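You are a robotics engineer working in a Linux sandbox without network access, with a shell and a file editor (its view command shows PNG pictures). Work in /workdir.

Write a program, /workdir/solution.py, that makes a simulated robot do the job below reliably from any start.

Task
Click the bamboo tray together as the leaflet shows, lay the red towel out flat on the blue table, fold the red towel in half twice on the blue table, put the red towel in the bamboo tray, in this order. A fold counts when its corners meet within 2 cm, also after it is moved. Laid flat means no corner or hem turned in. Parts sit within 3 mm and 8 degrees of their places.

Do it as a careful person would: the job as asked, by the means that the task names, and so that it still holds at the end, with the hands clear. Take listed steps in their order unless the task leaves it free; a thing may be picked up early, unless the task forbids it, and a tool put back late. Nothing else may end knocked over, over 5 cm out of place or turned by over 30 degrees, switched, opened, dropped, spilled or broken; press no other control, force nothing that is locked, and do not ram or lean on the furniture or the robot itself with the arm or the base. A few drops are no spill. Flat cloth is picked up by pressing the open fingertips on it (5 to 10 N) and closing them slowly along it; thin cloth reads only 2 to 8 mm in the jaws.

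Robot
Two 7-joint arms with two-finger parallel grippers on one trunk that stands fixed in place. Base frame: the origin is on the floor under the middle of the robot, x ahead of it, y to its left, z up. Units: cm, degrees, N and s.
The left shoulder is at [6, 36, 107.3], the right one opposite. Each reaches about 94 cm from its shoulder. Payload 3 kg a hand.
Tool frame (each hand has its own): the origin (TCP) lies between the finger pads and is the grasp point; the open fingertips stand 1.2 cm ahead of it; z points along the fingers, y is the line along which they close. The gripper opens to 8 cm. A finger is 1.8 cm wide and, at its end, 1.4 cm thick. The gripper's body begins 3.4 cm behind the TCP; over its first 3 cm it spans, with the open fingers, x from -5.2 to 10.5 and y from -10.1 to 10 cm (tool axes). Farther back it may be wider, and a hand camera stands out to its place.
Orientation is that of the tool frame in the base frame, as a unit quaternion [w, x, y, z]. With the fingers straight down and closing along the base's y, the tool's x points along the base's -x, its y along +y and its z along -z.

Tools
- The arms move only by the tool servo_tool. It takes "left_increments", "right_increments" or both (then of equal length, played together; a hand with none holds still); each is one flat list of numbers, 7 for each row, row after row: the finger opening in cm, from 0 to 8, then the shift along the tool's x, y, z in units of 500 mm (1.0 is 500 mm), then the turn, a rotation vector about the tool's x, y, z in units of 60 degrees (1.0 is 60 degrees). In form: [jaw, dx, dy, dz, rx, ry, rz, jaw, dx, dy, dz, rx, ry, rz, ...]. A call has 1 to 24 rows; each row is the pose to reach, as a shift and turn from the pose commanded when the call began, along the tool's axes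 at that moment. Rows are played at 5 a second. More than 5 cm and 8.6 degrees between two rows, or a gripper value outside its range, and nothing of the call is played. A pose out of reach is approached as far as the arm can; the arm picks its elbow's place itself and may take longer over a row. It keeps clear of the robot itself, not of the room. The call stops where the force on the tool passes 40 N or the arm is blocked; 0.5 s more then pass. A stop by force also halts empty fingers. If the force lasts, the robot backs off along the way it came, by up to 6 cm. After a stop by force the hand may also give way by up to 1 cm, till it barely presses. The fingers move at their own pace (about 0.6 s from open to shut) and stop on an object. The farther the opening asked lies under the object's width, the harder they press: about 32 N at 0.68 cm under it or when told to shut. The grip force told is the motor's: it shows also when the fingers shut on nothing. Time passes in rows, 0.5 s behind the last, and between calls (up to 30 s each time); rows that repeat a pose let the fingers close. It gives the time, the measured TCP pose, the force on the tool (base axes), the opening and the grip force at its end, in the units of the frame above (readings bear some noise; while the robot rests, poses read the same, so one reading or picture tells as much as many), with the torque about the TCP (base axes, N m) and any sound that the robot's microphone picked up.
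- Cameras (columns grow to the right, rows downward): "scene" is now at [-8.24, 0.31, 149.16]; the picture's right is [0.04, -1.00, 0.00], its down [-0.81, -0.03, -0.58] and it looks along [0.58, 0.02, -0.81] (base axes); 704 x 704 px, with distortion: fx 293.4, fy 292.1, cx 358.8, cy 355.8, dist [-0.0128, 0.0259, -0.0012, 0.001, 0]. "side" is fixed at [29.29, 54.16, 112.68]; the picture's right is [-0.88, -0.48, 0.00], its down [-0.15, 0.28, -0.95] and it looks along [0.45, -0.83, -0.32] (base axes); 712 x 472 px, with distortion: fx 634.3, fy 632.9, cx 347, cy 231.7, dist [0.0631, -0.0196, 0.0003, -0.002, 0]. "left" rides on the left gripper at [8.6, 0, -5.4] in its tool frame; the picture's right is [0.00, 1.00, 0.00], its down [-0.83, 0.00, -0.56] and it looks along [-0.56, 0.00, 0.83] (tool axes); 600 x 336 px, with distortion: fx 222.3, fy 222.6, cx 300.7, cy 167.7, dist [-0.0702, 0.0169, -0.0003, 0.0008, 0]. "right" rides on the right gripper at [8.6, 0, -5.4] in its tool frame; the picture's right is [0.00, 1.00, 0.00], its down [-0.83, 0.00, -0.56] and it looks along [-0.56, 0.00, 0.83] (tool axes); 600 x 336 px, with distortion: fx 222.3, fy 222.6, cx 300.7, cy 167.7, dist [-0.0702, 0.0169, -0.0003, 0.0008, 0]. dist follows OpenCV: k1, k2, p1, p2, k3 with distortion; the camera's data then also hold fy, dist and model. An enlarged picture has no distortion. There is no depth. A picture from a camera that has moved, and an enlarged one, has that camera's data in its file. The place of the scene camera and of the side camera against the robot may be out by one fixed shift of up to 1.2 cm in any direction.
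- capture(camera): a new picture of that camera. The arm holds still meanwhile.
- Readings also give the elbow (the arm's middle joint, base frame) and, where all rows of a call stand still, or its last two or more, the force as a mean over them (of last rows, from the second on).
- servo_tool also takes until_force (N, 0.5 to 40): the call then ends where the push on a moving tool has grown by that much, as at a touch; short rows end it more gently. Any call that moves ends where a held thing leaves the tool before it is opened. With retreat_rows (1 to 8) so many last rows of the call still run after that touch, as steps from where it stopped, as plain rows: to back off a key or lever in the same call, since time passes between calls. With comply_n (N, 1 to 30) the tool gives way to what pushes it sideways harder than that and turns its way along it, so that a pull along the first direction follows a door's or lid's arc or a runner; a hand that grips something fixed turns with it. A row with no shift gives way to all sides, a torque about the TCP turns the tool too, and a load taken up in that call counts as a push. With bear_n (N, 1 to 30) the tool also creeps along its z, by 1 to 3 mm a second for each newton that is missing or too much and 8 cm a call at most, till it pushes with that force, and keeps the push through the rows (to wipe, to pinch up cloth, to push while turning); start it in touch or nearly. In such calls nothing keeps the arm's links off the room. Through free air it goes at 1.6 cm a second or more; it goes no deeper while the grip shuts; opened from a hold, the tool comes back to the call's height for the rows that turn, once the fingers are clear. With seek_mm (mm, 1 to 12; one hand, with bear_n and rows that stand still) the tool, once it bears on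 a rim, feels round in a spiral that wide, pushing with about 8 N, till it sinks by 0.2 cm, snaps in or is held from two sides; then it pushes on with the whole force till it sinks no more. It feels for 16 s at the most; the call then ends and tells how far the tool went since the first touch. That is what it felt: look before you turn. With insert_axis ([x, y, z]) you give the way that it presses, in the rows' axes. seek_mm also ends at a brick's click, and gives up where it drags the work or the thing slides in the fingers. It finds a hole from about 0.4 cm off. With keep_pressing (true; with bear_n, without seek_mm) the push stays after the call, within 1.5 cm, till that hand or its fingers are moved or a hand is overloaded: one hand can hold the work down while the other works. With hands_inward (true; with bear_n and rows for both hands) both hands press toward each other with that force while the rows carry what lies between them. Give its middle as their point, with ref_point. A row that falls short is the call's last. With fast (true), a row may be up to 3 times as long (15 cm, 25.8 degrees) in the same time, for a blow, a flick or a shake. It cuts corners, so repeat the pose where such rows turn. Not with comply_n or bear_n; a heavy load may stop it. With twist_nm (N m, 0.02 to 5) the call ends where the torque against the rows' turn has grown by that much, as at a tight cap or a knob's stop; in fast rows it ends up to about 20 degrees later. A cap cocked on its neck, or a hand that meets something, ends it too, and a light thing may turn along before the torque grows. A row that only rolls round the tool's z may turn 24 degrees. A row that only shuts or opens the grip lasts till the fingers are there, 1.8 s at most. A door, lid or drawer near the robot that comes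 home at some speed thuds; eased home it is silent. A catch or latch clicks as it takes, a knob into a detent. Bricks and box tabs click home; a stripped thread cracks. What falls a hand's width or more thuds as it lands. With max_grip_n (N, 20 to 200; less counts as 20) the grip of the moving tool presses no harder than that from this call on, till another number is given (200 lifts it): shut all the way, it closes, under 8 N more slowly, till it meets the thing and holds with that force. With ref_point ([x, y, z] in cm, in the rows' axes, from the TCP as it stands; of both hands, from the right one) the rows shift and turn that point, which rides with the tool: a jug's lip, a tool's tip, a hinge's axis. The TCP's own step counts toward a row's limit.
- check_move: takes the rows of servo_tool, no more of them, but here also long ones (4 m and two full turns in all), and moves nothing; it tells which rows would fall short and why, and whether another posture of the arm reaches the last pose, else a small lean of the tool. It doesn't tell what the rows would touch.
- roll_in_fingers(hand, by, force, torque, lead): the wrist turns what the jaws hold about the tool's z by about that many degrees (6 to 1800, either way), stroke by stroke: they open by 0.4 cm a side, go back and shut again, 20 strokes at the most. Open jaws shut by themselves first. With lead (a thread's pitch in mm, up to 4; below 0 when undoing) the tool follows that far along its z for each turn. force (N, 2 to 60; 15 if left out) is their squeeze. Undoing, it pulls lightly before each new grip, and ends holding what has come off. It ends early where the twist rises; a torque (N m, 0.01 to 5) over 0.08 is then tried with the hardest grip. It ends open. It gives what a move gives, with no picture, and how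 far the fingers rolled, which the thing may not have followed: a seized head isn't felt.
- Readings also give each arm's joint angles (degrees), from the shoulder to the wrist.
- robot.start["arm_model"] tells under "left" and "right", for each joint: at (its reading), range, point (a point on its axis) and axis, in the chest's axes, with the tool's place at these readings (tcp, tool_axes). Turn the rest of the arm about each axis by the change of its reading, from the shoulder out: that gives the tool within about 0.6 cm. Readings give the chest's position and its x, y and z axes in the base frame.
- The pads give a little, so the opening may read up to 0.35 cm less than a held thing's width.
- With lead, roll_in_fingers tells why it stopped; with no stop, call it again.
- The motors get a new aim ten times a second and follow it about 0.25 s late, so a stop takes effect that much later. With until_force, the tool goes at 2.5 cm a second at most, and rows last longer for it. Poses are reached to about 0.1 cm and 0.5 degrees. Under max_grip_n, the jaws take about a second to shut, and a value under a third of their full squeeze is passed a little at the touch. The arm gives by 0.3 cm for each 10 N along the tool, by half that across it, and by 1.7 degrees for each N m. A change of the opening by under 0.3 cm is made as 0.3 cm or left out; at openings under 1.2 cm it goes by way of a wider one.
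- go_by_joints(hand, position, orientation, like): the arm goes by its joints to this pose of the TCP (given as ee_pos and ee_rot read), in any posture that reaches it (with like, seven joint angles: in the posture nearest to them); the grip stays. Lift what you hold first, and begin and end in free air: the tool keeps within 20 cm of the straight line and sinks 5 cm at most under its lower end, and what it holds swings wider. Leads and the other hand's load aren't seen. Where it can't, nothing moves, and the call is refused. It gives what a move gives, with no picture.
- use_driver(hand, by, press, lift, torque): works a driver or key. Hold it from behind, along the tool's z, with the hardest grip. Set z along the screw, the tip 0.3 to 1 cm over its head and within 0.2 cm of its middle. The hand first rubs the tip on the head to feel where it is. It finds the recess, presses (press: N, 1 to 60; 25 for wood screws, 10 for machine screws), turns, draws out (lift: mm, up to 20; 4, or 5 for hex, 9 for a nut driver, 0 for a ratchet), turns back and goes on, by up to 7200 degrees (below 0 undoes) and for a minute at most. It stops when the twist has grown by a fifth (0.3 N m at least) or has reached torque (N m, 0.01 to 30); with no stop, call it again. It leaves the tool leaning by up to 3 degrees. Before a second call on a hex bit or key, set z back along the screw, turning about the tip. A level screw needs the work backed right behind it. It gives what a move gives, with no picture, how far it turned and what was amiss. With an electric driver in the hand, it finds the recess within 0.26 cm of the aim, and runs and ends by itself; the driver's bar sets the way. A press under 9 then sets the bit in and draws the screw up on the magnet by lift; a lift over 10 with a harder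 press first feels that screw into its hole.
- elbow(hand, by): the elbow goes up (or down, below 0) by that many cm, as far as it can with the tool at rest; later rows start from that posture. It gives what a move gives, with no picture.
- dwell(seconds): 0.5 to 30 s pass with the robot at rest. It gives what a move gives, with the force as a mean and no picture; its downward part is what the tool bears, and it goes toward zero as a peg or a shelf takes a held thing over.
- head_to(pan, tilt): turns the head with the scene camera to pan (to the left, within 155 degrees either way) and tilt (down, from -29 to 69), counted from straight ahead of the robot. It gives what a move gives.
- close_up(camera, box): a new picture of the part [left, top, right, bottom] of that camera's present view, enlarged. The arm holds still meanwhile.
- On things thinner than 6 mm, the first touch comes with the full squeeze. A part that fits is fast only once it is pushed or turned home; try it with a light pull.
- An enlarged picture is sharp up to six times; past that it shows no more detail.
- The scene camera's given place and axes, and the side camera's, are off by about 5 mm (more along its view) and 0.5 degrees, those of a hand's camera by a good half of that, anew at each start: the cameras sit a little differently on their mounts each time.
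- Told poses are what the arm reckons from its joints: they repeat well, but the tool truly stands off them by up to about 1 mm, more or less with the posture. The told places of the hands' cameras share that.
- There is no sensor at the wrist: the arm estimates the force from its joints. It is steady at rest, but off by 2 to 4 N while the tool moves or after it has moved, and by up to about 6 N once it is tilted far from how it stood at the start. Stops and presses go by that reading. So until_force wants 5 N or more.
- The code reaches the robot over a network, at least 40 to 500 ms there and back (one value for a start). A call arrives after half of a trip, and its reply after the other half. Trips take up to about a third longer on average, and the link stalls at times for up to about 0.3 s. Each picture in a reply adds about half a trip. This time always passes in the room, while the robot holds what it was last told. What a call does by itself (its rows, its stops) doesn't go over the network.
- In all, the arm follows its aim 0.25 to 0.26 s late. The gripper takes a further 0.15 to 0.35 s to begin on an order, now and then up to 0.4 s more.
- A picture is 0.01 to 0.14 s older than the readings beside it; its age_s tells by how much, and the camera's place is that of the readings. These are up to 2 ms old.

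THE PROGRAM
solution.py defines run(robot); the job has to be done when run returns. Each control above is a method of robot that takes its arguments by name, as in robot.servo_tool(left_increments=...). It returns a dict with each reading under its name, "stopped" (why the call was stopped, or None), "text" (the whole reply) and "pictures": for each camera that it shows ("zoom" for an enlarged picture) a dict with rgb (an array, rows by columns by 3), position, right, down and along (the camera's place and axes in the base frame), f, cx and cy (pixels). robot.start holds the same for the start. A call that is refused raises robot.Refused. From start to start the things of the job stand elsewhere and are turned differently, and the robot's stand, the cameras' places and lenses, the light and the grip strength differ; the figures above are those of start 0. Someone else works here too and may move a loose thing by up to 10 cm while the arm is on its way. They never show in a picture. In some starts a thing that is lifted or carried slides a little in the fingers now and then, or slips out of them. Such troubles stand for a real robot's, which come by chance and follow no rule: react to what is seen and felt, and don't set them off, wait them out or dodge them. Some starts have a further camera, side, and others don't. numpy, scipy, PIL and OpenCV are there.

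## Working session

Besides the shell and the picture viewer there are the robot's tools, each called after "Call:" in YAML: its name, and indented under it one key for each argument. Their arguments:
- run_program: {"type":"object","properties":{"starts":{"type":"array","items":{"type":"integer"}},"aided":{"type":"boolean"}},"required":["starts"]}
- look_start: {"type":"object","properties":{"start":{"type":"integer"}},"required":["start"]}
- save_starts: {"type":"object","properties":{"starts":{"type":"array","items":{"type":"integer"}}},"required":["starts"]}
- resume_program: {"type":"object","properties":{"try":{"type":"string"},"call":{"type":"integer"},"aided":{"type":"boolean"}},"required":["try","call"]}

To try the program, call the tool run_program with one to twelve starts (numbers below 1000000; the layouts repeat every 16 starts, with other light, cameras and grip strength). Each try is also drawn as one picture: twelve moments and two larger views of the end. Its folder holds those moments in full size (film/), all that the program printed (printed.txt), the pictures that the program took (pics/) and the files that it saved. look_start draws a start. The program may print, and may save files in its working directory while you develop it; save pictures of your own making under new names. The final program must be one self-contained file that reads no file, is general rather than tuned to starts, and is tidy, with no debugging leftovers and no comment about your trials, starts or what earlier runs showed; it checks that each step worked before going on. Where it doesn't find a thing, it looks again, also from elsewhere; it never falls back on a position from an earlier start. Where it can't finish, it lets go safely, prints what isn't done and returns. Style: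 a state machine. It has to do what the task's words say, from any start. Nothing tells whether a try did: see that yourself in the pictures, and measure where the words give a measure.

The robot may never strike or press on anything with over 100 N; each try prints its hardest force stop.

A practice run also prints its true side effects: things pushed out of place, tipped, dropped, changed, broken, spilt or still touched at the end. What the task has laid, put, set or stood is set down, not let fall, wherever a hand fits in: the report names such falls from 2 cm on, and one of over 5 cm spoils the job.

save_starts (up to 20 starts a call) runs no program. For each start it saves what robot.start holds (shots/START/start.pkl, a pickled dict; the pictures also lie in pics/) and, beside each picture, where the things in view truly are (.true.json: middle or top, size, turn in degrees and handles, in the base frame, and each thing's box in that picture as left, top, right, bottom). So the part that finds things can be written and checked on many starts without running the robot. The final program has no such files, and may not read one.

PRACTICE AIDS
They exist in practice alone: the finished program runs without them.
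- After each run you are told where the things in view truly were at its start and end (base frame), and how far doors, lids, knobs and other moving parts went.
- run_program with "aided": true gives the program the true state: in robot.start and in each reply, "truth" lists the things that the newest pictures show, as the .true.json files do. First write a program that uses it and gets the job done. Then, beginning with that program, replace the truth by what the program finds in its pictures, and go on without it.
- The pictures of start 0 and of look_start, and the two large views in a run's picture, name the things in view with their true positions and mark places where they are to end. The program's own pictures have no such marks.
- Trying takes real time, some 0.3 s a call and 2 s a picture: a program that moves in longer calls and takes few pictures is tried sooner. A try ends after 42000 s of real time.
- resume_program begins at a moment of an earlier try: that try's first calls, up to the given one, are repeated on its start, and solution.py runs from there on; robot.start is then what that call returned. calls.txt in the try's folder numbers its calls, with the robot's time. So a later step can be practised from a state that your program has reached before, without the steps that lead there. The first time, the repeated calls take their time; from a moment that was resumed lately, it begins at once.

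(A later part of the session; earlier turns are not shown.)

```bash
cd /workdir; cat src/e_arms.py src/z_job.py; cat dev/x1.py; cat dev/devtools.py
```

```text
# ---------------------------------------------------------------- arms

def hand_at(point, heading, lean=0.0):
    """Fingers down, the camera on the side of the heading; with lean the wrist moves to that side."""
    return shift(*point) @ turn(Z, heading) @ turn(X, 180) @ turn(Y, -lean)


def tips_at(point, heading, lean=np.zeros(3)):
    """The fingertips at a point; lean is a level vector, in degrees, along which the wrist leans over."""
    return motion(np.r_[point, np.cross(Z, lean)]) @ hand_at(TIP * Z, heading)


def tips(pose):
    return carry(pose, TIP * Z)


def raised(pose, height):
    return shift(0, 0, height) @ pose


def shoulder(hand):
    return np.array([6.0, 36.0 * SIDE[hand], 107.3])


def slant(pose):
    """The rotation vector that tips a tool from straight down to its direction."""
    axis = np.cross(-Z, pose[:3, 2])
    return unit(axis + 1e-9 * X) * np.degrees(np.arccos(np.clip(-pose[2, 2], -1, 1)))


def winding(hand, pose):
    """How far the wrist is wound outward from the camera facing its shoulder; about -120 to 210 is in reach."""
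    upright = motion(np.r_[0, 0, 0, -slant(pose)]) @ pose
    return wrap(-SIDE[hand] * (bearing(upright[:3, 0]) - bearing(shoulder(hand) - spot(pose))), 45)


def outreach(hand, pose):
    """From the shoulder to the wrist."""
    return carry(pose, -21 * Z) - shoulder(hand)


def strain(hand, pose):
    """Zero for a pose that the arm reaches with ease, about 1 at its limits."""
    stretch = np.linalg.norm(outreach(hand, pose))
    return (max(0, stretch - 72, 31 - stretch) / 5) ** 2 + max(0, (abs(winding(hand, pose) - 45) - 120) / 35) ** 2


def reaching(hand, point):
    """How a wrist has to lean toward its shoulder for the fingertips to reach a point with ease."""
    way = unit((shoulder(hand) - point) * [1, 1, 0])
    return way * next((lean for lean in range(0, 70, 2)
                       if np.linalg.norm(outreach(hand, tips_at(point, 0, lean * way))) < 71), 70)


def fingers(opening):
    inner = opening / 2
    return [Prism([(-1.05, side * y, z) for y, z in ((inner, TIP), (inner + 1.4, TIP), (inner + 2.6, -3.4), (inner, -3.4))],
                  2.1 * X) for side in (1, -1)]


def hand_shape(opening):
    return Shape([box((-5.2, 5.2), (-10.1, 10.1), (-10, -3.4)), box((5, 10.5), (-2.5, 2.5), (-10, -3.4)),
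                  box((-5.5, 5.5), (-5.5, 5.5), (-28, -10)), *fingers(opening)], pitch=0.8)


def gap(shape, pose, others):
    """The least distance from a shape to other things (shape, pose); below zero where they overlap."""
    least = np.inf
    for other, other_pose in others:
        between = inverse(other_pose) @ pose
        least = min(least, other.distance(carry(between, shape.points)).min(),
                    shape.distance(carry(inverse(between), other.points)).min())
    return least


class Arms:
    """Moves the hands through poses of the base frame."""

    def __init__(self, robot):
        self.robot, self.reading = robot, robot.start
        self.jaw = dict.fromkeys(HANDS, 8.0)
        self.clicks = 0             # how often something was heard to click home

    def pose(self, hand):
        pose = shift(*self.reading[hand + "_ee_pos"])
        pose[:3, :3] = Rotation.from_quat(np.roll(self.reading[hand + "_ee_rot"], -1)).as_matrix()
        return pose

    def width(self, hand):
        return self.reading[hand + "_gripper_width"]

    def force(self, hand):
        return np.array(self.reading[hand + "_wrist_force"])

    def increments(self, plan):
        return {hand + "_increments": [float(value) for jaw, pose in rows
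                                       for value in (jaw, *difference(self.pose(hand), pose) / np.repeat([50, 60], 3))]
                for hand, rows in plan.items()}

    def play(self, plan, **options):
        """One call of rows (opening, pose) for each hand in the plan; tells whether it ran to its end."""
        self.reading = self.robot.servo_tool(**self.increments(plan), **options)
        self.jaw.update({hand: rows[-1][0] for hand, rows in plan.items()})
        self.clicks += bool(re.search("heard:.*(snap|click)", self.reading["text"]))
        note(self, plan, options)  #DEV
        if "left the tool" in (self.reading["stopped"] or ""):
            raise Trouble("what the hand held has slipped out of it")
        return not self.reading["stopped"]

    def follow(self, paths, step=4.5, jaw=None, rest=0, **options):
        """Lead hands through their lists of poses, all together; tells whether they arrived."""
        self.jaw.update({hand: jaw for hand in paths if jaw is not None})
        limits = np.array([step, 20.0 if step > 5 else 8.0])
        if step > 5:
            options["fast"] = True
        waypoints = list(zip(*paths.values()))
        while waypoints:
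            now, rows = [self.pose(hand) for hand in paths], []
            for goals in waypoints:
                count = max(1, *(int(np.ceil((apart(a, b) / limits).max() - 0.05)) for a, b in zip(now, goals)))
                rows += [[a @ motion(difference(a, b) * (k + 1) / count) for a, b in zip(now, goals)]
                         for k in range(count)]
                now = goals
            rows += rows[-1:] * rest if len(rows) + rest <= 24 else []
            rows, waypoints = rows[:24], rows[24:]
            plan = {hand: [(self.jaw[hand], row[k]) for row in rows] for k, hand in enumerate(paths)}
            if not self.play(plan, **options):
                return False
            slack = [6, 20] if waypoints else [0.8, 3]
            if any(np.any(apart(self.pose(hand), plan[hand][-1][1]) > slack) for hand in paths):
                return False
        return True

    def can_follow(self, paths):
        """Whether the robot reckons that the hands get through their poses; nothing moves."""
        plan = {hand: [(self.jaw[hand], pose) for pose in poses] for hand, poses in paths.items()}
        try:
            text = self.robot.check_move(**self.increments(plan))["text"]
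            if "fall short" in text: log("    check", text[:330])  #DEV
            return "fall short" not in text
        except self.robot.Refused as refusal:
            log("    check refused", refusal)  #DEV
            return False

    def move(self, hand, *poses, **options):
        return self.follow({hand: poses}, **options)

    def rise(self, hands, height, **options):
        return self.follow({hand: [raised(self.pose(hand), height)] for hand in hands}, **options)

    def grip(self, hands, opening, **options):
        self.play({hand: [(opening, self.pose(hand))] for hand in hands}, **options)

    def route(self, hand, goal, height):
        """Poses up to a height, across with the wrist unwinding the way it can, and down to the goal."""
        start = self.pose(hand)
        a, b = (np.r_[spot(pose)[:2], max(height, pose[2, 3]), slant(pose), winding(hand, pose)] for pose in (start, goal))
        poses = []
        for share in np.linspace(0, 1, 4):
            state = a + (b - a) * share
            heading = bearing(shoulder(hand) - state[:3]) - SIDE[hand] * state[6]
            poses.append(motion(state[:6]) @ hand_at((0, 0, 0), heading))
        return poses + [goal]

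    def travel(self, goals, height=TOP + 16, step=9.0, jaw=None):
        """Bring hands to poses in free air, changing an arm's posture if it falls short."""
        if not self.follow({hand: self.route(hand, goal, height) for hand, goal in goals.items()}, step, jaw, rest=1):
            if self.reading["stopped"]:
                raise Trouble("a hand was stopped on its way: " + self.reading["stopped"])
        for hand, goal in goals.items():
            if np.any(apart(self.pose(hand), goal) > [0.8, 3]) and not self.move(hand, goal):
                self.rise([hand], max(0, height + 6 - self.pose(hand)[2, 3]))
                self.repose(hand, raised(goal, max(0, height + 6 - goal[2, 3])))
                if not self.move(hand, goal):
                    raise Trouble(f"the {hand} hand does not reach its goal")

    def repose(self, hand, goal, like=None):
        """Go to a pose by the joints, which frees an arm from an awkward posture."""
        w_last = Rotation.from_matrix(goal[:3, :3]).as_quat()
        try:
            self.reading = self.robot.go_by_joints(hand=hand, position=spot(goal).tolist(),
                                                   orientation=np.roll(w_last, 1).tolist(), **({"like": like} if like else {}))
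            note(self, {}, "joints")  #DEV
        except self.robot.Refused as refusal:
            raise Trouble(f"the {hand} arm finds no posture: {refusal}")

    def park(self, hands=HANDS, jaw=None):
        """Take hands out to the sides, clear of the table and of the scene camera's view."""
        goals = {hand: hand_at((35, 50 * SIDE[hand], 108), 180) for hand in hands}
        away = {hand: goal for hand, goal in goals.items() if np.any(apart(self.pose(hand), goal) > [1, 3])}
        if away:
            self.travel(away, TOP + 22, jaw=jaw)
        for hand, goal in goals.items():
            easy = np.array([27, -42, 0, 155, 0, 67, 26]) * [SIDE[hand], 1, 1, 1, 1, 1, SIDE[hand]]
            if SIDE[hand] * self.reading[hand + "_elbow"][1] < 27 or np.abs(self.reading[hand + "_joint angles"] - easy).max() > 60:
                log("  elbow", hand, self.reading[hand + "_elbow"], self.reading[hand + "_joint angles"])  #DEV
                self.repose(hand, goal, easy.tolist())


# ---------------------------------------------------------------- the job

ATTEMPTS = 9                    # how often one step is tried


class Job(Assembly, Laundry):
    """The state machine: each state is a method that gives the next state, or None at the end."""

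    calibrated = False

    def carry_on(self):
        """Go on with the first step that is not done yet."""
        if not self.calibrated:
            return self.look_round
        if len(self.seated) < len(SITES):
            return self.find_parts
        return self.check_stowed if self.laid_in else self.clear_table

    def recover(self):
        """Put down what the hands hold and take them out of the way."""
        if len(self.seated) == len(SITES):
            self.put_towel_down()
        else:
            self.put_part_down()
            if self.loose and self.loose[0][0] == self.kind and self.arms.pose("right")[2, 3] < TOP + 30:
                return self.find_again
        self.arms.park(jaw=8.0)
        return self.carry_on

    def give_up(self):
        """Say what is left to do, and leave the work in a safe state."""
        steps = [f"click in the {kind}" for k, (kind, _) in enumerate(SITES) if k not in self.seated]
        steps += ["lay the towel flat", "fold it", "fold it again", "put it in the tray"][self.folds + bool(self.folds):]
        print("Not done: " + ", ".join(steps) + ".")
        try:
            self.recover()
            self.arms.park()
        except (Trouble, self.arms.robot.Refused) as trouble:
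            print(f"The hands could not be taken clear: {trouble}")

    def work(self):
        state, visits = self.carry_on, collections.Counter()
        while state:
            key = state.__name__, len(self.seated)
            visits[key] += state not in (self.carry_on, self.judge_towel, self.smooth)
            if state not in (self.carry_on, self.judge_towel): log("==", *key)  #DEV
            if V.over(self): return  #DEV
            if visits[key] > ATTEMPTS:
                return self.give_up()
            try:
                state = state()
            except (Trouble, self.arms.robot.Refused) as trouble:
                print(f"{state.__name__}: {trouble}")
                log("TROUBLE", trouble)  #DEV
                state = self.recover


def run(robot):
    Job(robot).work()
def run(robot):
    import time
    t=time.time(); h=int(np.asarray(robot.start['pictures']['scene']['rgb'],np.int64).sum())
    V.outward=(9,-2)[h%2]; V.opening=(3.2,4.5)[h//2%2]; log('variant',V.outward,V.opening)
    try: Job(robot).work()
    except Exception as e: log(traceback.format_exc()[-700:])
    log('END real',time.time()-t,'cpu',time.process_time())
import builtins, pickle, os, traceback
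np.set_printoptions(precision=2,suppress=True,linewidth=220)
LOGT=[0]
def log(*a):
    with open('log.txt','a') as f: builtins.print('%6.1f'%LOGT[0],*['%.2f'%x if isinstance(x,(float,np.floating)) else x for x in a],file=f)
def extra(r): return [l[:110] for l in r['text'].split('\n') if l and not l.startswith(('stops so far','left_','right_','t:','chest','head','left j','right j','truth'))]
def note(arms,plan,options):
    r=arms.reading; LOGT[0]=r['t']; e=extra(r)
    bad=[(h,apart(arms.pose(h),rows[-1][1])) for h,rows in plan.items() if np.any(apart(arms.pose(h),rows[-1][1])>[.8,3])]
    expected=isinstance(options,dict) and ('until_force' in options or 'seek_mm' in options or 'bear_n' in options)
    if expected: e=[l for l in e if 'heard' in l or 'short' in l or 'left the' in l]; bad=[]
    if e or bad or options=='joints':
        log('     !',options,e,bad,[(h,r[h+'_ee_pos'],np.round(r[h+'_joint angles']).astype(int).tolist()) for h in (plan or HANDS)] if bad or options=='joints' else '')
TRUTH={}; NPIC=[0]
def keep(eyes,camera,view,r):
    LOGT[0]=eyes.arms.reading['t']; NPIC[0]+=1
    z=dict(r['pictures']['zoom']); z['rgb']=cv2.imencode('.jpg',z['rgb'],[1,95])[1]
    view.n=NPIC[0]; view.truth=r.get('truth',[])
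    with open('views.pkl','ab') as f: pickle.dump(dict(n=NPIC[0],t=LOGT[0],camera=camera,pic=z,error=eyes.error[camera],tint=view.tint,truth=view.truth,pose={h:eyes.arms.pose(h) for h in HANDS},width={h:eyes.arms.width(h) for h in HANDS}),f)
DEVNAMES={'board':'back board','block':'name block','rail':'black side rail','tray':'bamboo tray'}
def versus(view,kind,pose):
    sh=TRAY if kind=='tray' else SHAPES[kind]; c=carry(pose,(sh.low+sh.high)/2+[0,0,.38*(kind=='tray')])
    ts=[t for t in view.truth if t['name']==DEVNAMES[kind] and 'centre' in t]
    if not ts: return ''
    t=min(ts,key=lambda t:np.linalg.norm(t['centre']-c))
    return 'err %s yaw %.1f tilt %s/%.1f'%(pose[:3,:3].T@(c-t['centre']),wrap(bearing(pose[:,0])-t['yaw']-90*(kind in('rail','tray')),0,180),t['tilt'],np.degrees(np.arccos(np.clip(pose[2,2],-1,1))))
def true_towel(view):
    for t in view.truth:
        if t['name']=='red towel':
            C=np.array(t['own_corners']); g=[round(float(np.linalg.norm(C[i]-C[j])),1) for i in range(4) for j in range(i)]
            return C.ravel().round(1).tolist(),t['top_z'],t['lies_open'],*(['GAPS',g] if min(g)<5 else [])
    return ()
class V:
    press=10; loss=7.2; back=0.7; outward=8; opening=4.5; peeks=True
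    @staticmethod
    def peek(job,hand=None):
        if not V.peeks: return
        if hand: view=job.eyes.take(hand,(170,110,430,336))
        else: view=job.eyes.take('scene',(130,80,570,520))
        log('   peek',view.n,[tips(job.arms.pose(h)) for h in HANDS],*true_towel(view))
    @staticmethod
    def finish(job):
        x,y,_=spot(job.tray); view=job.eyes.scene((x-22,x+22),(y-22,y+22)); log('FINAL',view.n,spot(job.tray),*true_towel(view))
    t0=None; cap=400
    @staticmethod
    def begin(job):
        if V.t0 is None: V.t0=LOGT[0]; log('CLOTH begins')
    @staticmethod
    def over(job):
        if V.t0 is not None and LOGT[0]>V.t0+V.cap: log('CAPPED'); return True
```

```bash
cd /workdir; sed -n 278,296p src/i_towel.py; cat src/d_find.py | sed -n 60,147p; cat src/f_eyes.py; cat dev/x5.py; cat dev/dry.py; cat dev/ed.py; cat dev/build.py
```

```text
        for k, size in enumerate((LENGTH, WIDTH)):
            a, b, c, d = np.roll(towel.corners, -towel.first - k, 0)
            for share in (2.5 / (LENGTH + WIDTH - size), 0.5, 1 - 2.5 / (LENGTH + WIDTH - size)):
                start, way = a + (d - a) * share, unit(b + (c - b) * share - a - (d - a) * share)
                along = (towel.cloth - start)[np.abs((towel.cloth - start) @ np.cross(Z, way)) < 0.6] @ way
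                yield size - np.ptp(along), [start + (along.min() + 2.2) * way, start + (along.max() - 2.2) * way]

    def smooth(self):
        """Pull the wrinkles out of the line that has most of them."""
        most = max(slack for slack, _ in self.lines())
        option = self.cheapest([(cost - 2 * slack, [hold, hold.at(span=hold.span + slack + 0.8)])
                                for slack, points in self.lines() if slack > max(0.4, most / 2)
                                for cost, hold in self.holds_at(points, ANY_WAY)])
        if option is None:
            return self.spread
        self.tugs += 1
        self.tug(*option[1])
        return self.judge_towel

    """A mask of the pixels that known things (shape, pose) take up, with a margin in pixels."""
    mask = np.zeros(view.light.shape, np.uint8)
    for shape, pose in things:
        for prism in shape.prisms:
            corners = view.project(carry(pose, prism.corners))
            cv2.fillConvexPoly(mask, cv2.convexHull(np.rint(np.clip(corners, -9999, 9999)).astype(np.int32)), 1)
    return cv2.dilate(mask, disc(margin)) > 0


def towel_mask(view, scale):
    """The red of the towel and the cream lines in it, but not dark things that lie on it."""
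    red = cv2.morphologyEx((view.colour("towel") > 0.5).astype(np.uint8), cv2.MORPH_OPEN, disc(1))
    around = blur(view.light * red, 2 * scale) / (blur(red.astype(np.float32), 2 * scale) + 1e-6)
    lines = (view.light > around + 0.1) | (view.colour("towel") > 0.2)
    return (cv2.morphologyEx(red, cv2.MORPH_CLOSE, disc(1.2 * scale)) > 0) & lines


def in_tray(tray, points, margin=0.0):
    local = carry(inverse(tray), points)
    return (np.abs(local[..., 0]) < 14.4 - margin) & (np.abs(local[..., 1]) < 11 - margin)


def part_colour(view, kind, point, tray):
    """Where a view has the colour of a part; in front of the tray, the part has to stand out from bamboo."""
    differs = ramp(view.red - 0.3 * view.yellow, 0.22, 0.27) if kind == "board" else ramp(view.yellow, 0.36, 0.26)
    return np.where(covered(view, [(TRAY, tray)], 0), differs, view.colour(kind, view.scale(point)))


def find_part(view, kind, middle, floor, region, tray, others):
    """The likeliest pose of a kind of part in a region of a floor, and its score; others are known things."""
    scale = view.scale(middle)
    unexplained = ~covered(view, others + [(TRAY, tray)] * int(floor == TOP), 3)
    free = unexplained & ~towel_mask(view, scale)
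    colour = part_colour(view, kind, middle, tray) * free
    edges = blur(np.abs(view.grain(1)) * free, 0.6 * scale)
    hint = (blur(colour, 1) > 0.5) & (edges > 0.06)
    if kind == "block":
        hint |= (edges > 0.15) & free & (view.colour("table") > 0.5)
    found = [(None, 0.0)]
    for lying in (False, True):
        poses = [resting(kind, lying, yaw, floor) for yaw in range(0, 360 if lying else 180, 5)]
        for patch in patches(view, lambda points, uv: sample(hint, uv) & region(points),
                             middle_of(kind, poses[0])[2], 0.45, 3)[:5]:
            if len(patch) > 15:
                found.append(search(view, SHAPES[kind], poses, patch * [1, 1, 0], colour, 0.45, 3, (), unexplained))
    return max(found, key=lambda item: item[1])


def widest_four(hull):
    """The four points of a convex ring that span the largest area: near left, near right, far right, far left."""
    lever = np.cross(hull[None, :, None] - hull[:, None, None], hull[None, None] - hull[:, None, None])[..., 2]
    a, c = np.unravel_index(np.ptp(lever, axis=2).argmax(), lever.shape[:2])
    four = hull[[a, lever[a, c].argmin(), c, lever[a, c].argmax()]]
    return max((np.roll(four, k, 0) for k in range(4)),
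               key=lambda ring: sum(corner @ toward(135 + 90 * k) for k, corner in enumerate(ring)))


class Outline:
    """The towel as it shows from above: its area, its four outermost corners in turn and how it fills them."""

    def __init__(self, view, place, height=TOP, step=0.25):
        xs, ys = np.arange(place.front - 12, place.front + 72, step), np.arange(-85, 85, step)
        points = grid(xs, ys, [height]).reshape(len(xs), len(ys), 3)
        uv = view.project(points).astype(np.float32)
        red, blue = (cv2.remap(view.colour(name).astype(np.float32), uv, None, cv2.INTER_LINEAR) > 0.5
                     for name in ("towel", "table"))
        red = cv2.morphologyEx(red.astype(np.uint8), cv2.MORPH_OPEN, disc(1))
        hem = (cv2.dilate(red, disc(1.3 / step)) > 0) & ~blue & place.bare(points, 0.4)
        mask = cv2.morphologyEx(red | hem, cv2.MORPH_CLOSE, disc(0.8 / step))
        rims, _ = cv2.findContours(mask, cv2.RETR_EXTERNAL, cv2.CHAIN_APPROX_NONE)
        rim = max(rims, key=cv2.contourArea, default=None)
        if rim is None or cv2.contourArea(rim) * step ** 2 < 60:
            raise Trouble("the towel is not in sight")
        self.cloth = points[cv2.drawContours(0 * mask, [rim], 0, 1, -1) > 0]
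        self.rim = points[rim[:, 0, 1], rim[:, 0, 0]]
        self.area = len(self.cloth) * step ** 2
        self.corners = widest_four(self.rim[cv2.convexHull(rim, returnPoints=False)[:, 0]])
        self.sides = np.linalg.norm(np.roll(self.corners, -1, 0) - self.corners, axis=1)
        self.first = int(self.sides[1::2].sum() > self.sides[::2].sum())        # the first long side
        within = np.linalg.norm(self.cloth - self.corners[:, None], axis=2) < 7
        self.flaws = np.abs(within.sum(1) * step ** 2 - 43)
        self.dent = -Prism(self.corners - Z * 50, Z * 100).distance(self.rim).min()

    def square_corner(self, k):
        """A corner of an outline that lies square to the table, from the two edges that meet in it."""
        near = self.rim[np.linalg.norm(self.rim - self.corners[k], axis=1) < 6]
        outward = toward(135 + 90 * k).round() + Z
        return np.sort(near * outward, 0)[-len(near) // 3:].mean(0) * outward


# ---------------------------------------------------------------- cameras

class Eyes:
    """Takes pictures and keeps what is learnt about each camera: its mounting error and the table's tint."""

    def __init__(self, robot, arms):
        self.robot, self.arms = robot, arms
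        self.error = {camera: np.zeros(6) for camera in ("scene", *HANDS)}
        self.tint, self.full = {}, dict(robot.start["pictures"])

    def aim_head(self, pan, tilt):
        self.robot.head_to(pan=pan, tilt=tilt)
        self.full["scene"] = self.robot.capture(camera="scene")["pictures"]["scene"]

    def take(self, camera, corners=None):
        height, width = self.full[camera]["rgb"].shape[:2]
        corners = np.clip([0, 0, width, height] if corners is None else corners, 0, [width, height] * 2)
        reply = self.robot.close_up(camera=camera, box=[int(value) for value in corners])
        view = View(reply["pictures"]["zoom"], self.error[camera], self.tint.get(camera))
        self.tint[camera] = view.tint
        keep(self, camera, view, reply)  #DEV
        return view

    def scene(self, x, y):
        """The scene camera's view of a stretch of the table."""
        uv = View(self.full["scene"], self.error["scene"], np.zeros(2)).project(grid(x, y, (TOP, TOP + 6)))
        return self.take("scene", np.r_[uv.min(0), uv.max(0)])

    def hand(self, hand):
        self.arms.reading = self.robot.dwell(seconds=0.5)
        return self.take(hand, (70, 0, 530, 258))


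def looking_at(point, distance, heading, lean):
    """The pose of a hand whose camera has a point in the middle of its picture."""
    pose = hand_at((0, 0, 0), heading, lean)
    return placed(pose, np.asarray(point) - carry(pose, np.array([8.6, 0, -5.4]) + distance * np.array([-0.37, 0, 0.93])))
def run(robot):
    import time
    job=Job(robot); arms=job.arms; arms.park(jaw=4.5)
    def chk(tag,H):
        paths={h:arms.route(h,raised(H[0].pose(h),7),TOP+16)[1:]+[p.pose(h) for p in H] for h in HANDS}
        plan={h:[(4.5,p) for p in ps] for h,ps in paths.items()}
        try: t=robot.check_move(**arms.increments(plan))['text']
        except robot.Refused as e: t='REF '+str(e)
        log(tag,'ok' if 'fall short' not in t and 'REF' not in t else ' | '.join([' '.join(x) for x in re.findall(r'(\w+) hand would fall short: ([^(]*)\(row \d+: ([^;(]*)[^;]*; short by ([\d.]+)',t)] or [t[:200]]))
    for front in (40.3,35.3,45.3,30.3):
        job.table=shift(front,0,TOP)
        cases=[('heap',front+15.5,y,87,17,OUTWARD,s) for y,s in ((5,32),(25,32),(15,20))]
        cases+=[('cross',front+18.5,y,0,28,CROSSWISE,23.5) for y in (-8,-11,-14,33,36)]
        cases+=[('out180',front+18.5,y,180,30,OUTWARD,30) for y in (-10,-15)]+[('out0',front+18.5,33,0,30,OUTWARD,30)]
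        cases+=[('near',front+4,10,90,28,CROSSWISE,23.5)]
        for name,x,y,way,span,heads,wide in cases:
            hold=easiest(Hold(np.array([x,y,0]),way,span,heads,0*X)); lifted=hold.at(z=TOP+12,span=min(span,wide)); high=job.aloft(lifted)
            chk(f'{front} {name} {hold} strain {hold.strain():.1f} lift',[hold,lifted,*lifted.towards(high),high.at(span=36.4)])
            high=high.at(span=wide)
            if y in (-8,5,15,-10,10):
              for ye in (37.5,35,32.5):
                there,down=laying(high,high.at(y=ye,z=LOW+.5,way=0),Y,48.5)
                chk(f'      lay {ye} {down[-1].strain():.1f}',[hold,*lifted.towards(high,2),*there,*down,down[-1].at(y=ye+3,span=wide+(8 if heads==CROSSWISE else 1))])
              high=high.at(span=36); sq=airborne(high.at(y=job.middle+5,z=TOP+40,way=90)); t=list(map(airborne,high.towards(sq))); sq=sq.at(span=42)
              there,down=laying(sq,sq.at(front+3,z=LOW+.5),-X,34.4)
              chk('      layA',[hold,*lifted.towards(high,2),*t,*there[1::2],*down])
    log('END')
"""dry run of the towel states with an ideal robot and drawn outlines"""
import sys,os,subprocess
subprocess.run(['python3','/workdir/dev/build.py','x1.py']); os.chdir('/tmp')
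exec(open('/workdir/solution.py').read())
QUIET=len(sys.argv)>1
def log(*a):
    if not QUIET: print(*['%.2f'%x if isinstance(x,(float,np.floating)) else x for x in a])
def note(*a): pass
V.peeks=False
class Fake:
    class Refused(Exception): pass
    def __init__(s):
        s.P={h:hand_at((35,50*SIDE[h],108),180) for h in HANDS}; s.w={h:8 for h in HANDS}; s.t=0; s.start=s.read(); s.worst={}
    def read(s):
        r={'t':s.t,'stopped':None,'text':'','pictures':{}}
        for h in HANDS:
            r.update({h+'_ee_pos':spot(s.P[h]),h+'_ee_rot':np.roll(Rotation.from_matrix(s.P[h][:3,:3]).as_quat(),1),h+'_gripper_width':s.w[h] or .33,h+'_wrist_force':[0,0,0],h+'_elbow':[0,35*SIDE[h],130],h+'_joint angles':np.array([27,-42,0,155,0,67,26])*[SIDE[h],1,1,1,1,1,SIDE[h]]})
        return r
    def servo_tool(s,**k):
        for h in HANDS:
            if h+'_increments' not in k: continue
            rows=np.reshape(k[h+'_increments'],(-1,7)); assert len(rows)<=24; P0=prev=s.P[h]
            for row in rows:
                P=P0@motion(row[1:]*np.repeat([50,60],3)); assert np.all(apart(prev,P)<np.array([5,8.6])*(3 if k.get('fast') else 1)),apart(prev,P); prev=P
                st=strain(h,P); low=carry(P,hand_shape(row[0]).prisms[0].corners)
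                key=(STATE[0],h)
                if st>s.worst.get(key,(.3,))[0]: s.worst[key]=(round(st,1),spot(P).round(),round(winding(h,P)))
                g=gap(HAND,P,[(TOPBOX,shift(job.front,0,TOP))]) if P[2,3]<TOP+10 else 9
                if g<.5: print('   BODY',STATE[0],h,round(g,1),spot(P))
            s.P[h]=P; s.w[h]=rows[-1,0]
        s.t+=len(rows)*.2+.9
        if k.get('until_force')==5 and STATE[0]=='spread':
            m=(spot(s.P['left'])+spot(s.P['right']))/2
            d=spot(s.P['left'])-spot(s.P['right']); sp=min(np.linalg.norm(d),41 if V.lay=='B' else 24)
            for h in HANDS: s.P[h]=placed(s.P[h],spot(s.P[h])-SIDE[h]*unit(d)*(np.linalg.norm(d)-sp)/2)
        return s.read()
    def check_move(s,**k): return {'text':'every row is in reach'}
    def go_by_joints(s,hand,position,orientation,like=None):
        P=shift(*position); P[:3,:3]=Rotation.from_quat(np.roll(orientation,-1)).as_matrix(); s.P[hand]=P; return s.read()
HAND=Shape([box((-5.2,10.5),(-10.1,10.1),(-6.4,-3.4))],pitch=1); TOPBOX=Shape([box((0,70),(-60,60),(-2,0))],pitch=6)
class FV:
    n=0; truth=[]
    def __init__(s,poly): s.m=cv2.fillPoly(np.zeros((1200,1600),np.float32),[np.rint(s.project(np.array(poly))).astype(np.int32)],1)
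    def project(s,p): return np.stack([800-p[...,1]*8,1100-p[...,0]*8],-1)
    def colour(s,n): return s.m if n=='towel' else 1-s.m
def rect(x,y,dx,dy,yaw=0): return carry(shift(x,y,TOP)@turn(Z,yaw),[(-dx/2,dy/2,0),(-dx/2,-dy/2,0),(dx/2,-dy/2,0),(dx/2,dy/2,0)])
STATE=['']
for front,cy,first,lay in ((45.3,-15,'flat','A'),(30.3,-5,'turned','A'),(40.3,5,'heap','A'),(40.3,-15,'heap','B'),(35.3,0,'heap','B'),(45.3,-5,'heap','B'),(45.3,-5,'turned','B')):
    print('#####',front,cy,first,lay); V.lay=lay
    robot=Fake(); job=Job(robot); job.table=shift(front,cy,TOP); job.seated=[0,1,2,3]; job.calibrated=True; job.leaflet=shift(front+44,cy,TOP); job.tray=shift(front+14.5,job.middle-50,TOP)@turn(Z,90); m=job.middle
    poly=[{'flat':rect(front+23,cy+25,35.4,49.9,4),'turned':rect(front+23,cy+33,35.4,49.9,26),'heap':rect(front+24,cy+20,20,19)}[first]]
    job.eyes.scene=lambda x,y: FV(poly[0]); job.eyes.hand=lambda h: FV(poly[0]); job.follow_tray=lambda: None; job.slide_tray=lambda g: setattr(job,'tray',g)
    state=job.judge_towel; n=0; ns=0
    while state and n<30 and STATE[0]!='stow' or n==0:
        STATE[0]=name=state.__name__; n+=1
        if name!='judge_towel': print('==',name,round(robot.t))
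        if name=='spread' and job.trailing is None: pass
        if name=='fold_again': poly[0]=rect(front+18,m,30,25)
        state=state()
        if name=='spread': ns+=1; poly[0]=rect(front+19,13,34,49.9) if ns>1 else rect(front+19,13,30,47,3)
        if name in('smooth','drag'): poly[0]=rect(front+20,m+5,35.4,49.9)
        if name=='fold': poly[0]=rect(front+20.3,m,35.4,25,2)
        if name=='fold_again': poly[0]=rect(front+11.5,m,17.7,25)
        if name=='draw_to_edge': poly[0]=rect(front-1.9+17.7/job.folds,m,35.4/job.folds,25)
    print(round(robot.t),robot.worst)
def sub(f,a,b):
    f='/workdir/src/'+f; s=open(f).read(); assert s.count(a)==1,(f,s.count(a),a); open(f,'w').write(s.replace(a,b))
def between(f,a,b,new):
    f='/workdir/src/'+f; s=open(f).read(); i=s.index(a); j=s.index(b,i+1) if b else len(s); open(f,'w').write(s[:i]+new+s[j:])
"""build.py [final] [extra dev files...]"""
import sys,glob,re
a=sys.argv[1:]; src=''.join(open(f).read() for f in sorted(glob.glob('/workdir/src/[a-z]_*.py')))
if a[:1]==['final']: src=''.join(l for l in src.splitlines(True) if '#DEV' not in l)
else: src+='\n'+''.join(open('/workdir/dev/'+f).read()+'\n' for f in ['devtools.py']+a)
compile(src,'solution.py','exec'); open('/workdir/solution.py','w').write(src)
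```

```bash
cd /workdir; cat dev/show.py dev/flat.py dev/sumc.py dev/pin.py dev/lib.py dev/kin.py; ls runs | tail -30; nproc; cat src/a_geo.py | sed -n 1,95p
```

```text
"""show.py start|runfolder n1 n2 ... [-w width] [-c cols]"""
from lib import *
a=sys.argv[1:]; w=500;c=3
if '-w' in a: k=a.index('-w'); w=int(a[k+1]); del a[k:k+2]
if '-c' in a: k=a.index('-c'); c=int(a[k+1]); del a[k:k+2]
ims=[]
for x in a:
    if ':' in x:
        s,x=x.split(':'); R=records('/workdir/runs/'+s if '_' in s else lastrun(s)); tag=s
    for n in x.split(','):
        r=R[int(n)]; im=bright(cv2.imdecode(r['pic']['rgb'],1)[...,::-1],.7).copy(); cv2.putText(im,f'{tag}:{n} t={r["t"]:.0f}',(4,18),0,.6,(0,255,255),2); ims.append(im)
mont(ims,'/workdir/dev/m.png',c,w)
"""flat.py RUN start:n,n ... : rectified scene views of the towel (x up, y left), hand views as they are"""
from lib import *
a=sys.argv[2:]; w=460;c=4
if '-w' in a: k=a.index('-w'); w=int(a[k+1]); del a[k:k+2]
if '-c' in a: k=a.index('-c'); c=int(a[k+1]); del a[k:k+2]
ims=[]
for x in a:
    s,x=x.split(':'); R=records(f'/workdir/runs/{sys.argv[1]}_start{s}')
    for n in x.split(','):
        r=R[int(n)]; im=bright(cv2.imdecode(r['pic']['rgb'],1)[...,::-1],.7).copy()
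        t=[t for t in r['truth'] if t['name']=='red towel']
        if r['camera']=='scene' and t and t[0]['top_z']<90 and abs(r['pose']['left'][1,3]-50)<2:
            v=view_of(r); C=np.array(t[0]['own_corners']); m=(C.max(0)+C.min(0))/2 if np.ptp(C,axis=0).max()>8 else np.array(t[0]['centre'])
            P=grid(m[0]+np.linspace(23,-23,414),m[1]+np.linspace(31,-31,558),[74.2]).reshape(414,558,3)
            im=cv2.remap(im,v.project(P).astype(np.float32),None,cv2.INTER_CUBIC)
            for k,q in enumerate(C): cv2.putText(im,str(k),(int((m[1]+31-q[1])*9)-4,int((m[0]+23-q[0])*9)+4),0,.45,(0,255,0),1)
        elif r['camera']=='scene': im=im[int(im.shape[0]*.2):int(im.shape[0]*.94)]
        cv2.putText(im,f'{s}:{n}',(4,18),0,.6,(0,255,255),2); ims.append(im)
mont(ims,'/workdir/dev/m.png',c,w)
"""sumc.py run [starts]: one line per cloth step"""
import sys,glob,re
for d in sorted(glob.glob(f'/workdir/runs/{sys.argv[1]}_start*'),key=lambda d:int(d.split('start')[1])%16):
    s=d.split('start')[1]
    if sys.argv[2:] and s not in sys.argv[2:]: continue
    L=open(d+'/log.txt').read(); A,_,C=L.partition('CLOTH begins')
    print('#####',s,'L%d'%(int(s)%16),*re.findall('variant (.*)',A),'asm',A[-9:].strip(),'slips',A.count('slipped'),'troubles',A.count('TROUBLE'),end='\n  ')
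    for l in C.split('\n'):
        l=l[7:].strip()
        if l.startswith('towel'): m=re.match(r'towel (\d+) (\S+) \[(.*?)\]',l); print(f'<{m[1]}:{m[2]}',*['%.0f'%float(x) for x in m[3].split()],end='> ')
        elif l.startswith('seen') and 'GAPS' in l: g=[x for x in eval(l.split('GAPS')[1]) if x<8]; print('g%.1f'%max(g),end=' ')
        elif l.startswith('hold'): m=re.search(r'Hold\(\[\s*(\S+)\s+(\S+).*?way (\S+) span (\S+) \((\d+)',l); print('%s(%.0f,%.0f w%s s%s)'%('X' if m[5]=='90' else 'O',float(m[1]),float(m[2]),m[3],m[4][:2]),end=' ')
        elif l.startswith('stretched'): print('span',l.split()[1][:4],end=' ')
        elif l.startswith('hem'): print('hem',l.split('[')[1].split(']')[0],end=' ')
        elif l.startswith('pinch'): print('p'+'/'.join(re.findall(r'\), ([\d.]+)\)',l)),end=' ')
        elif l.startswith('clamped'): print('c'+'/'.join(re.findall(r'\(([\d.]+), array',l)),end=' ')
        elif l.startswith('=='): n=l.split()[1]; print(('\n  ' if n in('spread','fold','recover') else '')+n.upper(),end=' ')
        elif l.startswith(('TROUBLE','CAPPED','gave','Traceback')): print(l[:70],end=' ')
        elif l.startswith('FINAL'): print('FINAL',l.split('GAPS')[-1][-40:],end=' ')
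        elif l.startswith('END'): print('END',l.split()[2][:4],end='')
    print()
"""pin.py RUN: pinch points of spreads against the nearest true corner (along the edge, across it)"""
import sys,glob,re,numpy as np
np.set_printoptions(precision=1,suppress=True,floatmode='fixed')
for d in sorted(glob.glob(f'/workdir/runs/{sys.argv[1]}_start*')):
    C=None;sp=False
    for l in open(d+'/log.txt'):
        w=l[7:].split()
        if not w: continue
        if w[0]=='==': sp=w[1]=='spread'
        if w[0]=='seen': m=re.search(r'\[((?:-?[\d.]+, ){11}-?[\d.]+)\] ([\d.]+) ([\d.]+)',l); C=np.array(eval(m[1])).reshape(4,3) if m else None; op=m and float(m[3])
        if sp and w[0]=='hold':
            m=re.search(r'Hold\(\[\s*(\S+)\s+(\S+).*?way (\S+) span (\S+) \((\d+)',l); way=np.radians(float(m[3])); e=np.array([np.cos(way),np.sin(way)]); n=np.array([e[1],-e[0]]); kind='X' if m[5]=='90' else 'O'
            if C is not None and (C.mean(0)[:2]-[float(m[1]),float(m[2])])@n<0: n=-n
            if kind=='O': print('\n',d[-3:],op,'way',m[3],end=' ')
        if sp and w[0]=='pinch' and C is not None and kind=='O':
            for h,p,wd in re.findall(r"\('(\w+)', array\((.*?)\), ([\d.]+)\)",l):
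                p=np.array(eval(p)); k=np.linalg.norm(C[:,:2]-p[:2],axis=1).argmin(); r=p[:2]-C[k,:2]
                print(h[0],f'c{k}',np.array([r@e*(-1 if h=='left' else 1),r@n]),wd,end=' | ')
import glob,sys,os
sys.path.insert(0,'/workdir/dev')
for _f in sorted(glob.glob('/workdir/src/[a-y]_*.py')): exec(compile(open(_f).read(),_f,'exec'))
from data import *
from mont import mont
def thing(T,name): return [t for t in T if t['name']==name and ('centre' in t or name=='blue table')]
NAMES={'board':'back board','block':'name block','rail':'black side rail'}
np.set_printoptions(precision=2,suppress=True,linewidth=200)
def draw(v,items,k=1,g=0.7):
    im=cv2.resize(bright(v.rgb[...,::-1],g),None,fx=k,fy=k,interpolation=cv2.INTER_CUBIC)
    for sh,pose in items:
        _,uv,_,w=v.outline(sh,pose)
        for p,ww in zip(uv,w): cv2.circle(im,tuple(np.round(((p+.5)*k-.5)*16).astype(int)),12,(0,255,0) if ww>.9 else (0,200,255),-1,cv2.LINE_AA,4)
    return im
def crop(v,im,pt,r,k=1):
    c=v.project(np.array(pt,float))*k; s=r*v.scale(np.array(pt,float))*k
    return cv2.getRectSubPix(im,(int(2*s),int(2*s)),tuple(map(float,c)))
import pickle
def lastrun(start=None):
    return sorted(glob.glob('/workdir/runs/*_start%s'%('*' if start is None else start)))[-1]
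def records(run):
    out={}
    with open(run+'/views.pkl','rb') as f:
        while True:
            try: r=pickle.load(f)
            except EOFError: return out
            out[r['n']]=r
def view_of(r,error=None):
    z=dict(r['pic']); z['rgb']=cv2.imdecode(z['rgb'],1); v=View(z,r['error'] if error is None else error,r['tint']); v.truth=r['truth']; v.n=r['n']; return v
def log(*a): print(*['%.2f'%x if isinstance(x,(float,np.floating)) else x for x in a])
exec(open('/workdir/dev/devtools.py').read().split('DEVNAMES')[0].join(['','']) if 0 else 'DEVNAMES'+open('/workdir/dev/devtools.py').read().split('DEVNAMES',1)[1])
def held_records(run):
    H={}
    with open(run+'/held.pkl','rb') as f:
        while True:
            try: h=pickle.load(f); H[h[0]]=h
            except EOFError: return H
class FakeArms:
    def __init__(s,r): s.r=r
    def pose(s,h): return s.r['pose'][h]
    def width(s,h): return s.r['width'][h]
import numpy as np,pickle
from scipy.spatial.transform import Rotation as Rot
class Arm:
    def __init__(s,m,chest):
        s.at=np.radians(m['at']); s.lim=np.radians(m['range']); s.P=np.array(m['point'])+chest; s.A=np.array(m['axis']); s.A/=np.linalg.norm(s.A,axis=1)[:,None]
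        s.tcp=np.array(m['tcp'])+chest; s.R=np.array(m['tool_axes']).T
    def fk(s,q):
        R=np.eye(3);t=np.zeros(3);P=[];A=[]
        for i in range(7):
            P.append(R@s.P[i]+t);A.append(R@s.A[i])
            Ri=Rot.from_rotvec(s.A[i]*(q[i]-s.at[i])).as_matrix()
            t=R@(s.P[i]-Ri@s.P[i])+t;R=R@Ri
        return R@s.tcp+t,R@s.R,np.array(P),np.array(A)
    def ik(s,p,R,q,it=60,center=0.0):
        q=q.copy()
        for k in range(it):
            pc,Rc,P,A=s.fk(q)
            e=np.r_[(p-pc)/30,Rot.from_matrix(R@Rc.T).as_rotvec()]
            if np.abs(e).max()<1e-3 and (center==0 or k>it//2): return q,True
            J=np.vstack([np.cross(A,pc-P).T/30,A.T])
            Ji=J.T@np.linalg.inv(J@J.T+1e-3*np.eye(6))
            dq=Ji@e
            if center:
                u=(q-s.lim.mean(1))/(np.ptp(s.lim,axis=1)/2); dq+=(np.eye(7)-Ji@J)@(-center*u**5)
            dq*=min(1,0.4/np.abs(dq).max())
            q=np.clip(q+dq,s.lim[:,0],s.lim[:,1])
        return q,np.abs(e).max()<3e-3
    def margin(s,q): return np.degrees(np.minimum(q-s.lim[:,0],s.lim[:,1]-q).min())
def arms(i=0):
    st=pickle.load(open(f'/workdir/shots/{i}/start.pkl','rb'))
    return {h:Arm(st['arm_model'][h],np.array(st['chest position'])) for h in('left','right')}
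022_start7
022_start8
022_start9
023_start1
024_start241
024_start242
024_start243
024_start244
024_start246
024_start247
024_start248
024_start249
024_start250
024_start251
024_start253
024_start255
025_start6
026_start244
027_start256
027_start257
027_start260
027_start261
027_start262
027_start263
027_start264
027_start265
027_start266
027_start267
027_start269
027_start271
2
"""Click the bamboo tray together, lay the towel flat, fold it twice and put it in the tray.

Lengths are in cm, angles in degrees; a pose is a 4 x 4 matrix in the base frame.
"""
import collections
import contextlib
import itertools
import re

import cv2
import numpy as np
from scipy.optimize import least_squares
from scipy.spatial.transform import Rotation

X, Y, Z = np.eye(3)
HANDS = ("left", "right")
SIDE = {"left": 1, "right": -1}
TOP = 74.0                      # height of the table top
TABLE_SIZE = (72.4, 130.4)       # its blue face
RIM = 2.5                       # height of the tray's rim
FLOOR = 0.6                     # height of its floor and of its slots' floors
TIP = 1.2                       # the fingertips stand this far ahead of the TCP


class Trouble(Exception):
    """A step did not work out."""


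# ---------------------------------------------------------------- geometry

def unit(v):
    return np.asarray(v, float) / np.linalg.norm(v)


def shift(x=0.0, y=0.0, z=0.0):
    pose = np.eye(4)
    pose[:3, 3] = x, y, z
    return pose


def turn(axis, degrees):
    pose = np.eye(4)
    pose[:3, :3] = Rotation.from_rotvec(unit(axis) * degrees, degrees=True).as_matrix()
    return pose


def motion(six):
    """The pose for a shift and a rotation vector."""
    pose = shift(*six[:3])
    pose[:3, :3] = Rotation.from_rotvec(np.radians(six[3:])).as_matrix()
    return pose


def difference(a, b):
    """Shift and rotation vector that lead from pose a to pose b, in the axes of a."""
    step = inverse(a) @ b
    return np.r_[step[:3, 3], Rotation.from_matrix(step[:3, :3]).as_rotvec(degrees=True)]


def apart(a, b):
    """Distance and angle between two poses."""
    return np.linalg.norm(difference(a, b).reshape(2, 3), axis=1)


def inverse(pose):
    return np.linalg.inv(pose)


def carry(pose, points):
    return np.asarray(points, float) @ pose[:3, :3].T + pose[:3, 3]


def spot(pose):
    return pose[:3, 3].copy()


def placed(pose, point):
    """The same orientation at another point."""
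    return shift(*(np.asarray(point) - spot(pose))) @ pose


def bearing(v):
    return np.degrees(np.arctan2(v[1], v[0]))


def toward(degrees):
    return turn(Z, degrees)[:3, 0]


def wrap(degrees, middle=0.0, period=360.0):
    return (degrees - middle + period / 2) % period + middle - period / 2


def grid(*axes):
    return np.stack(np.meshgrid(*axes, indexing="ij"), -1).reshape(-1, len(axes))
```

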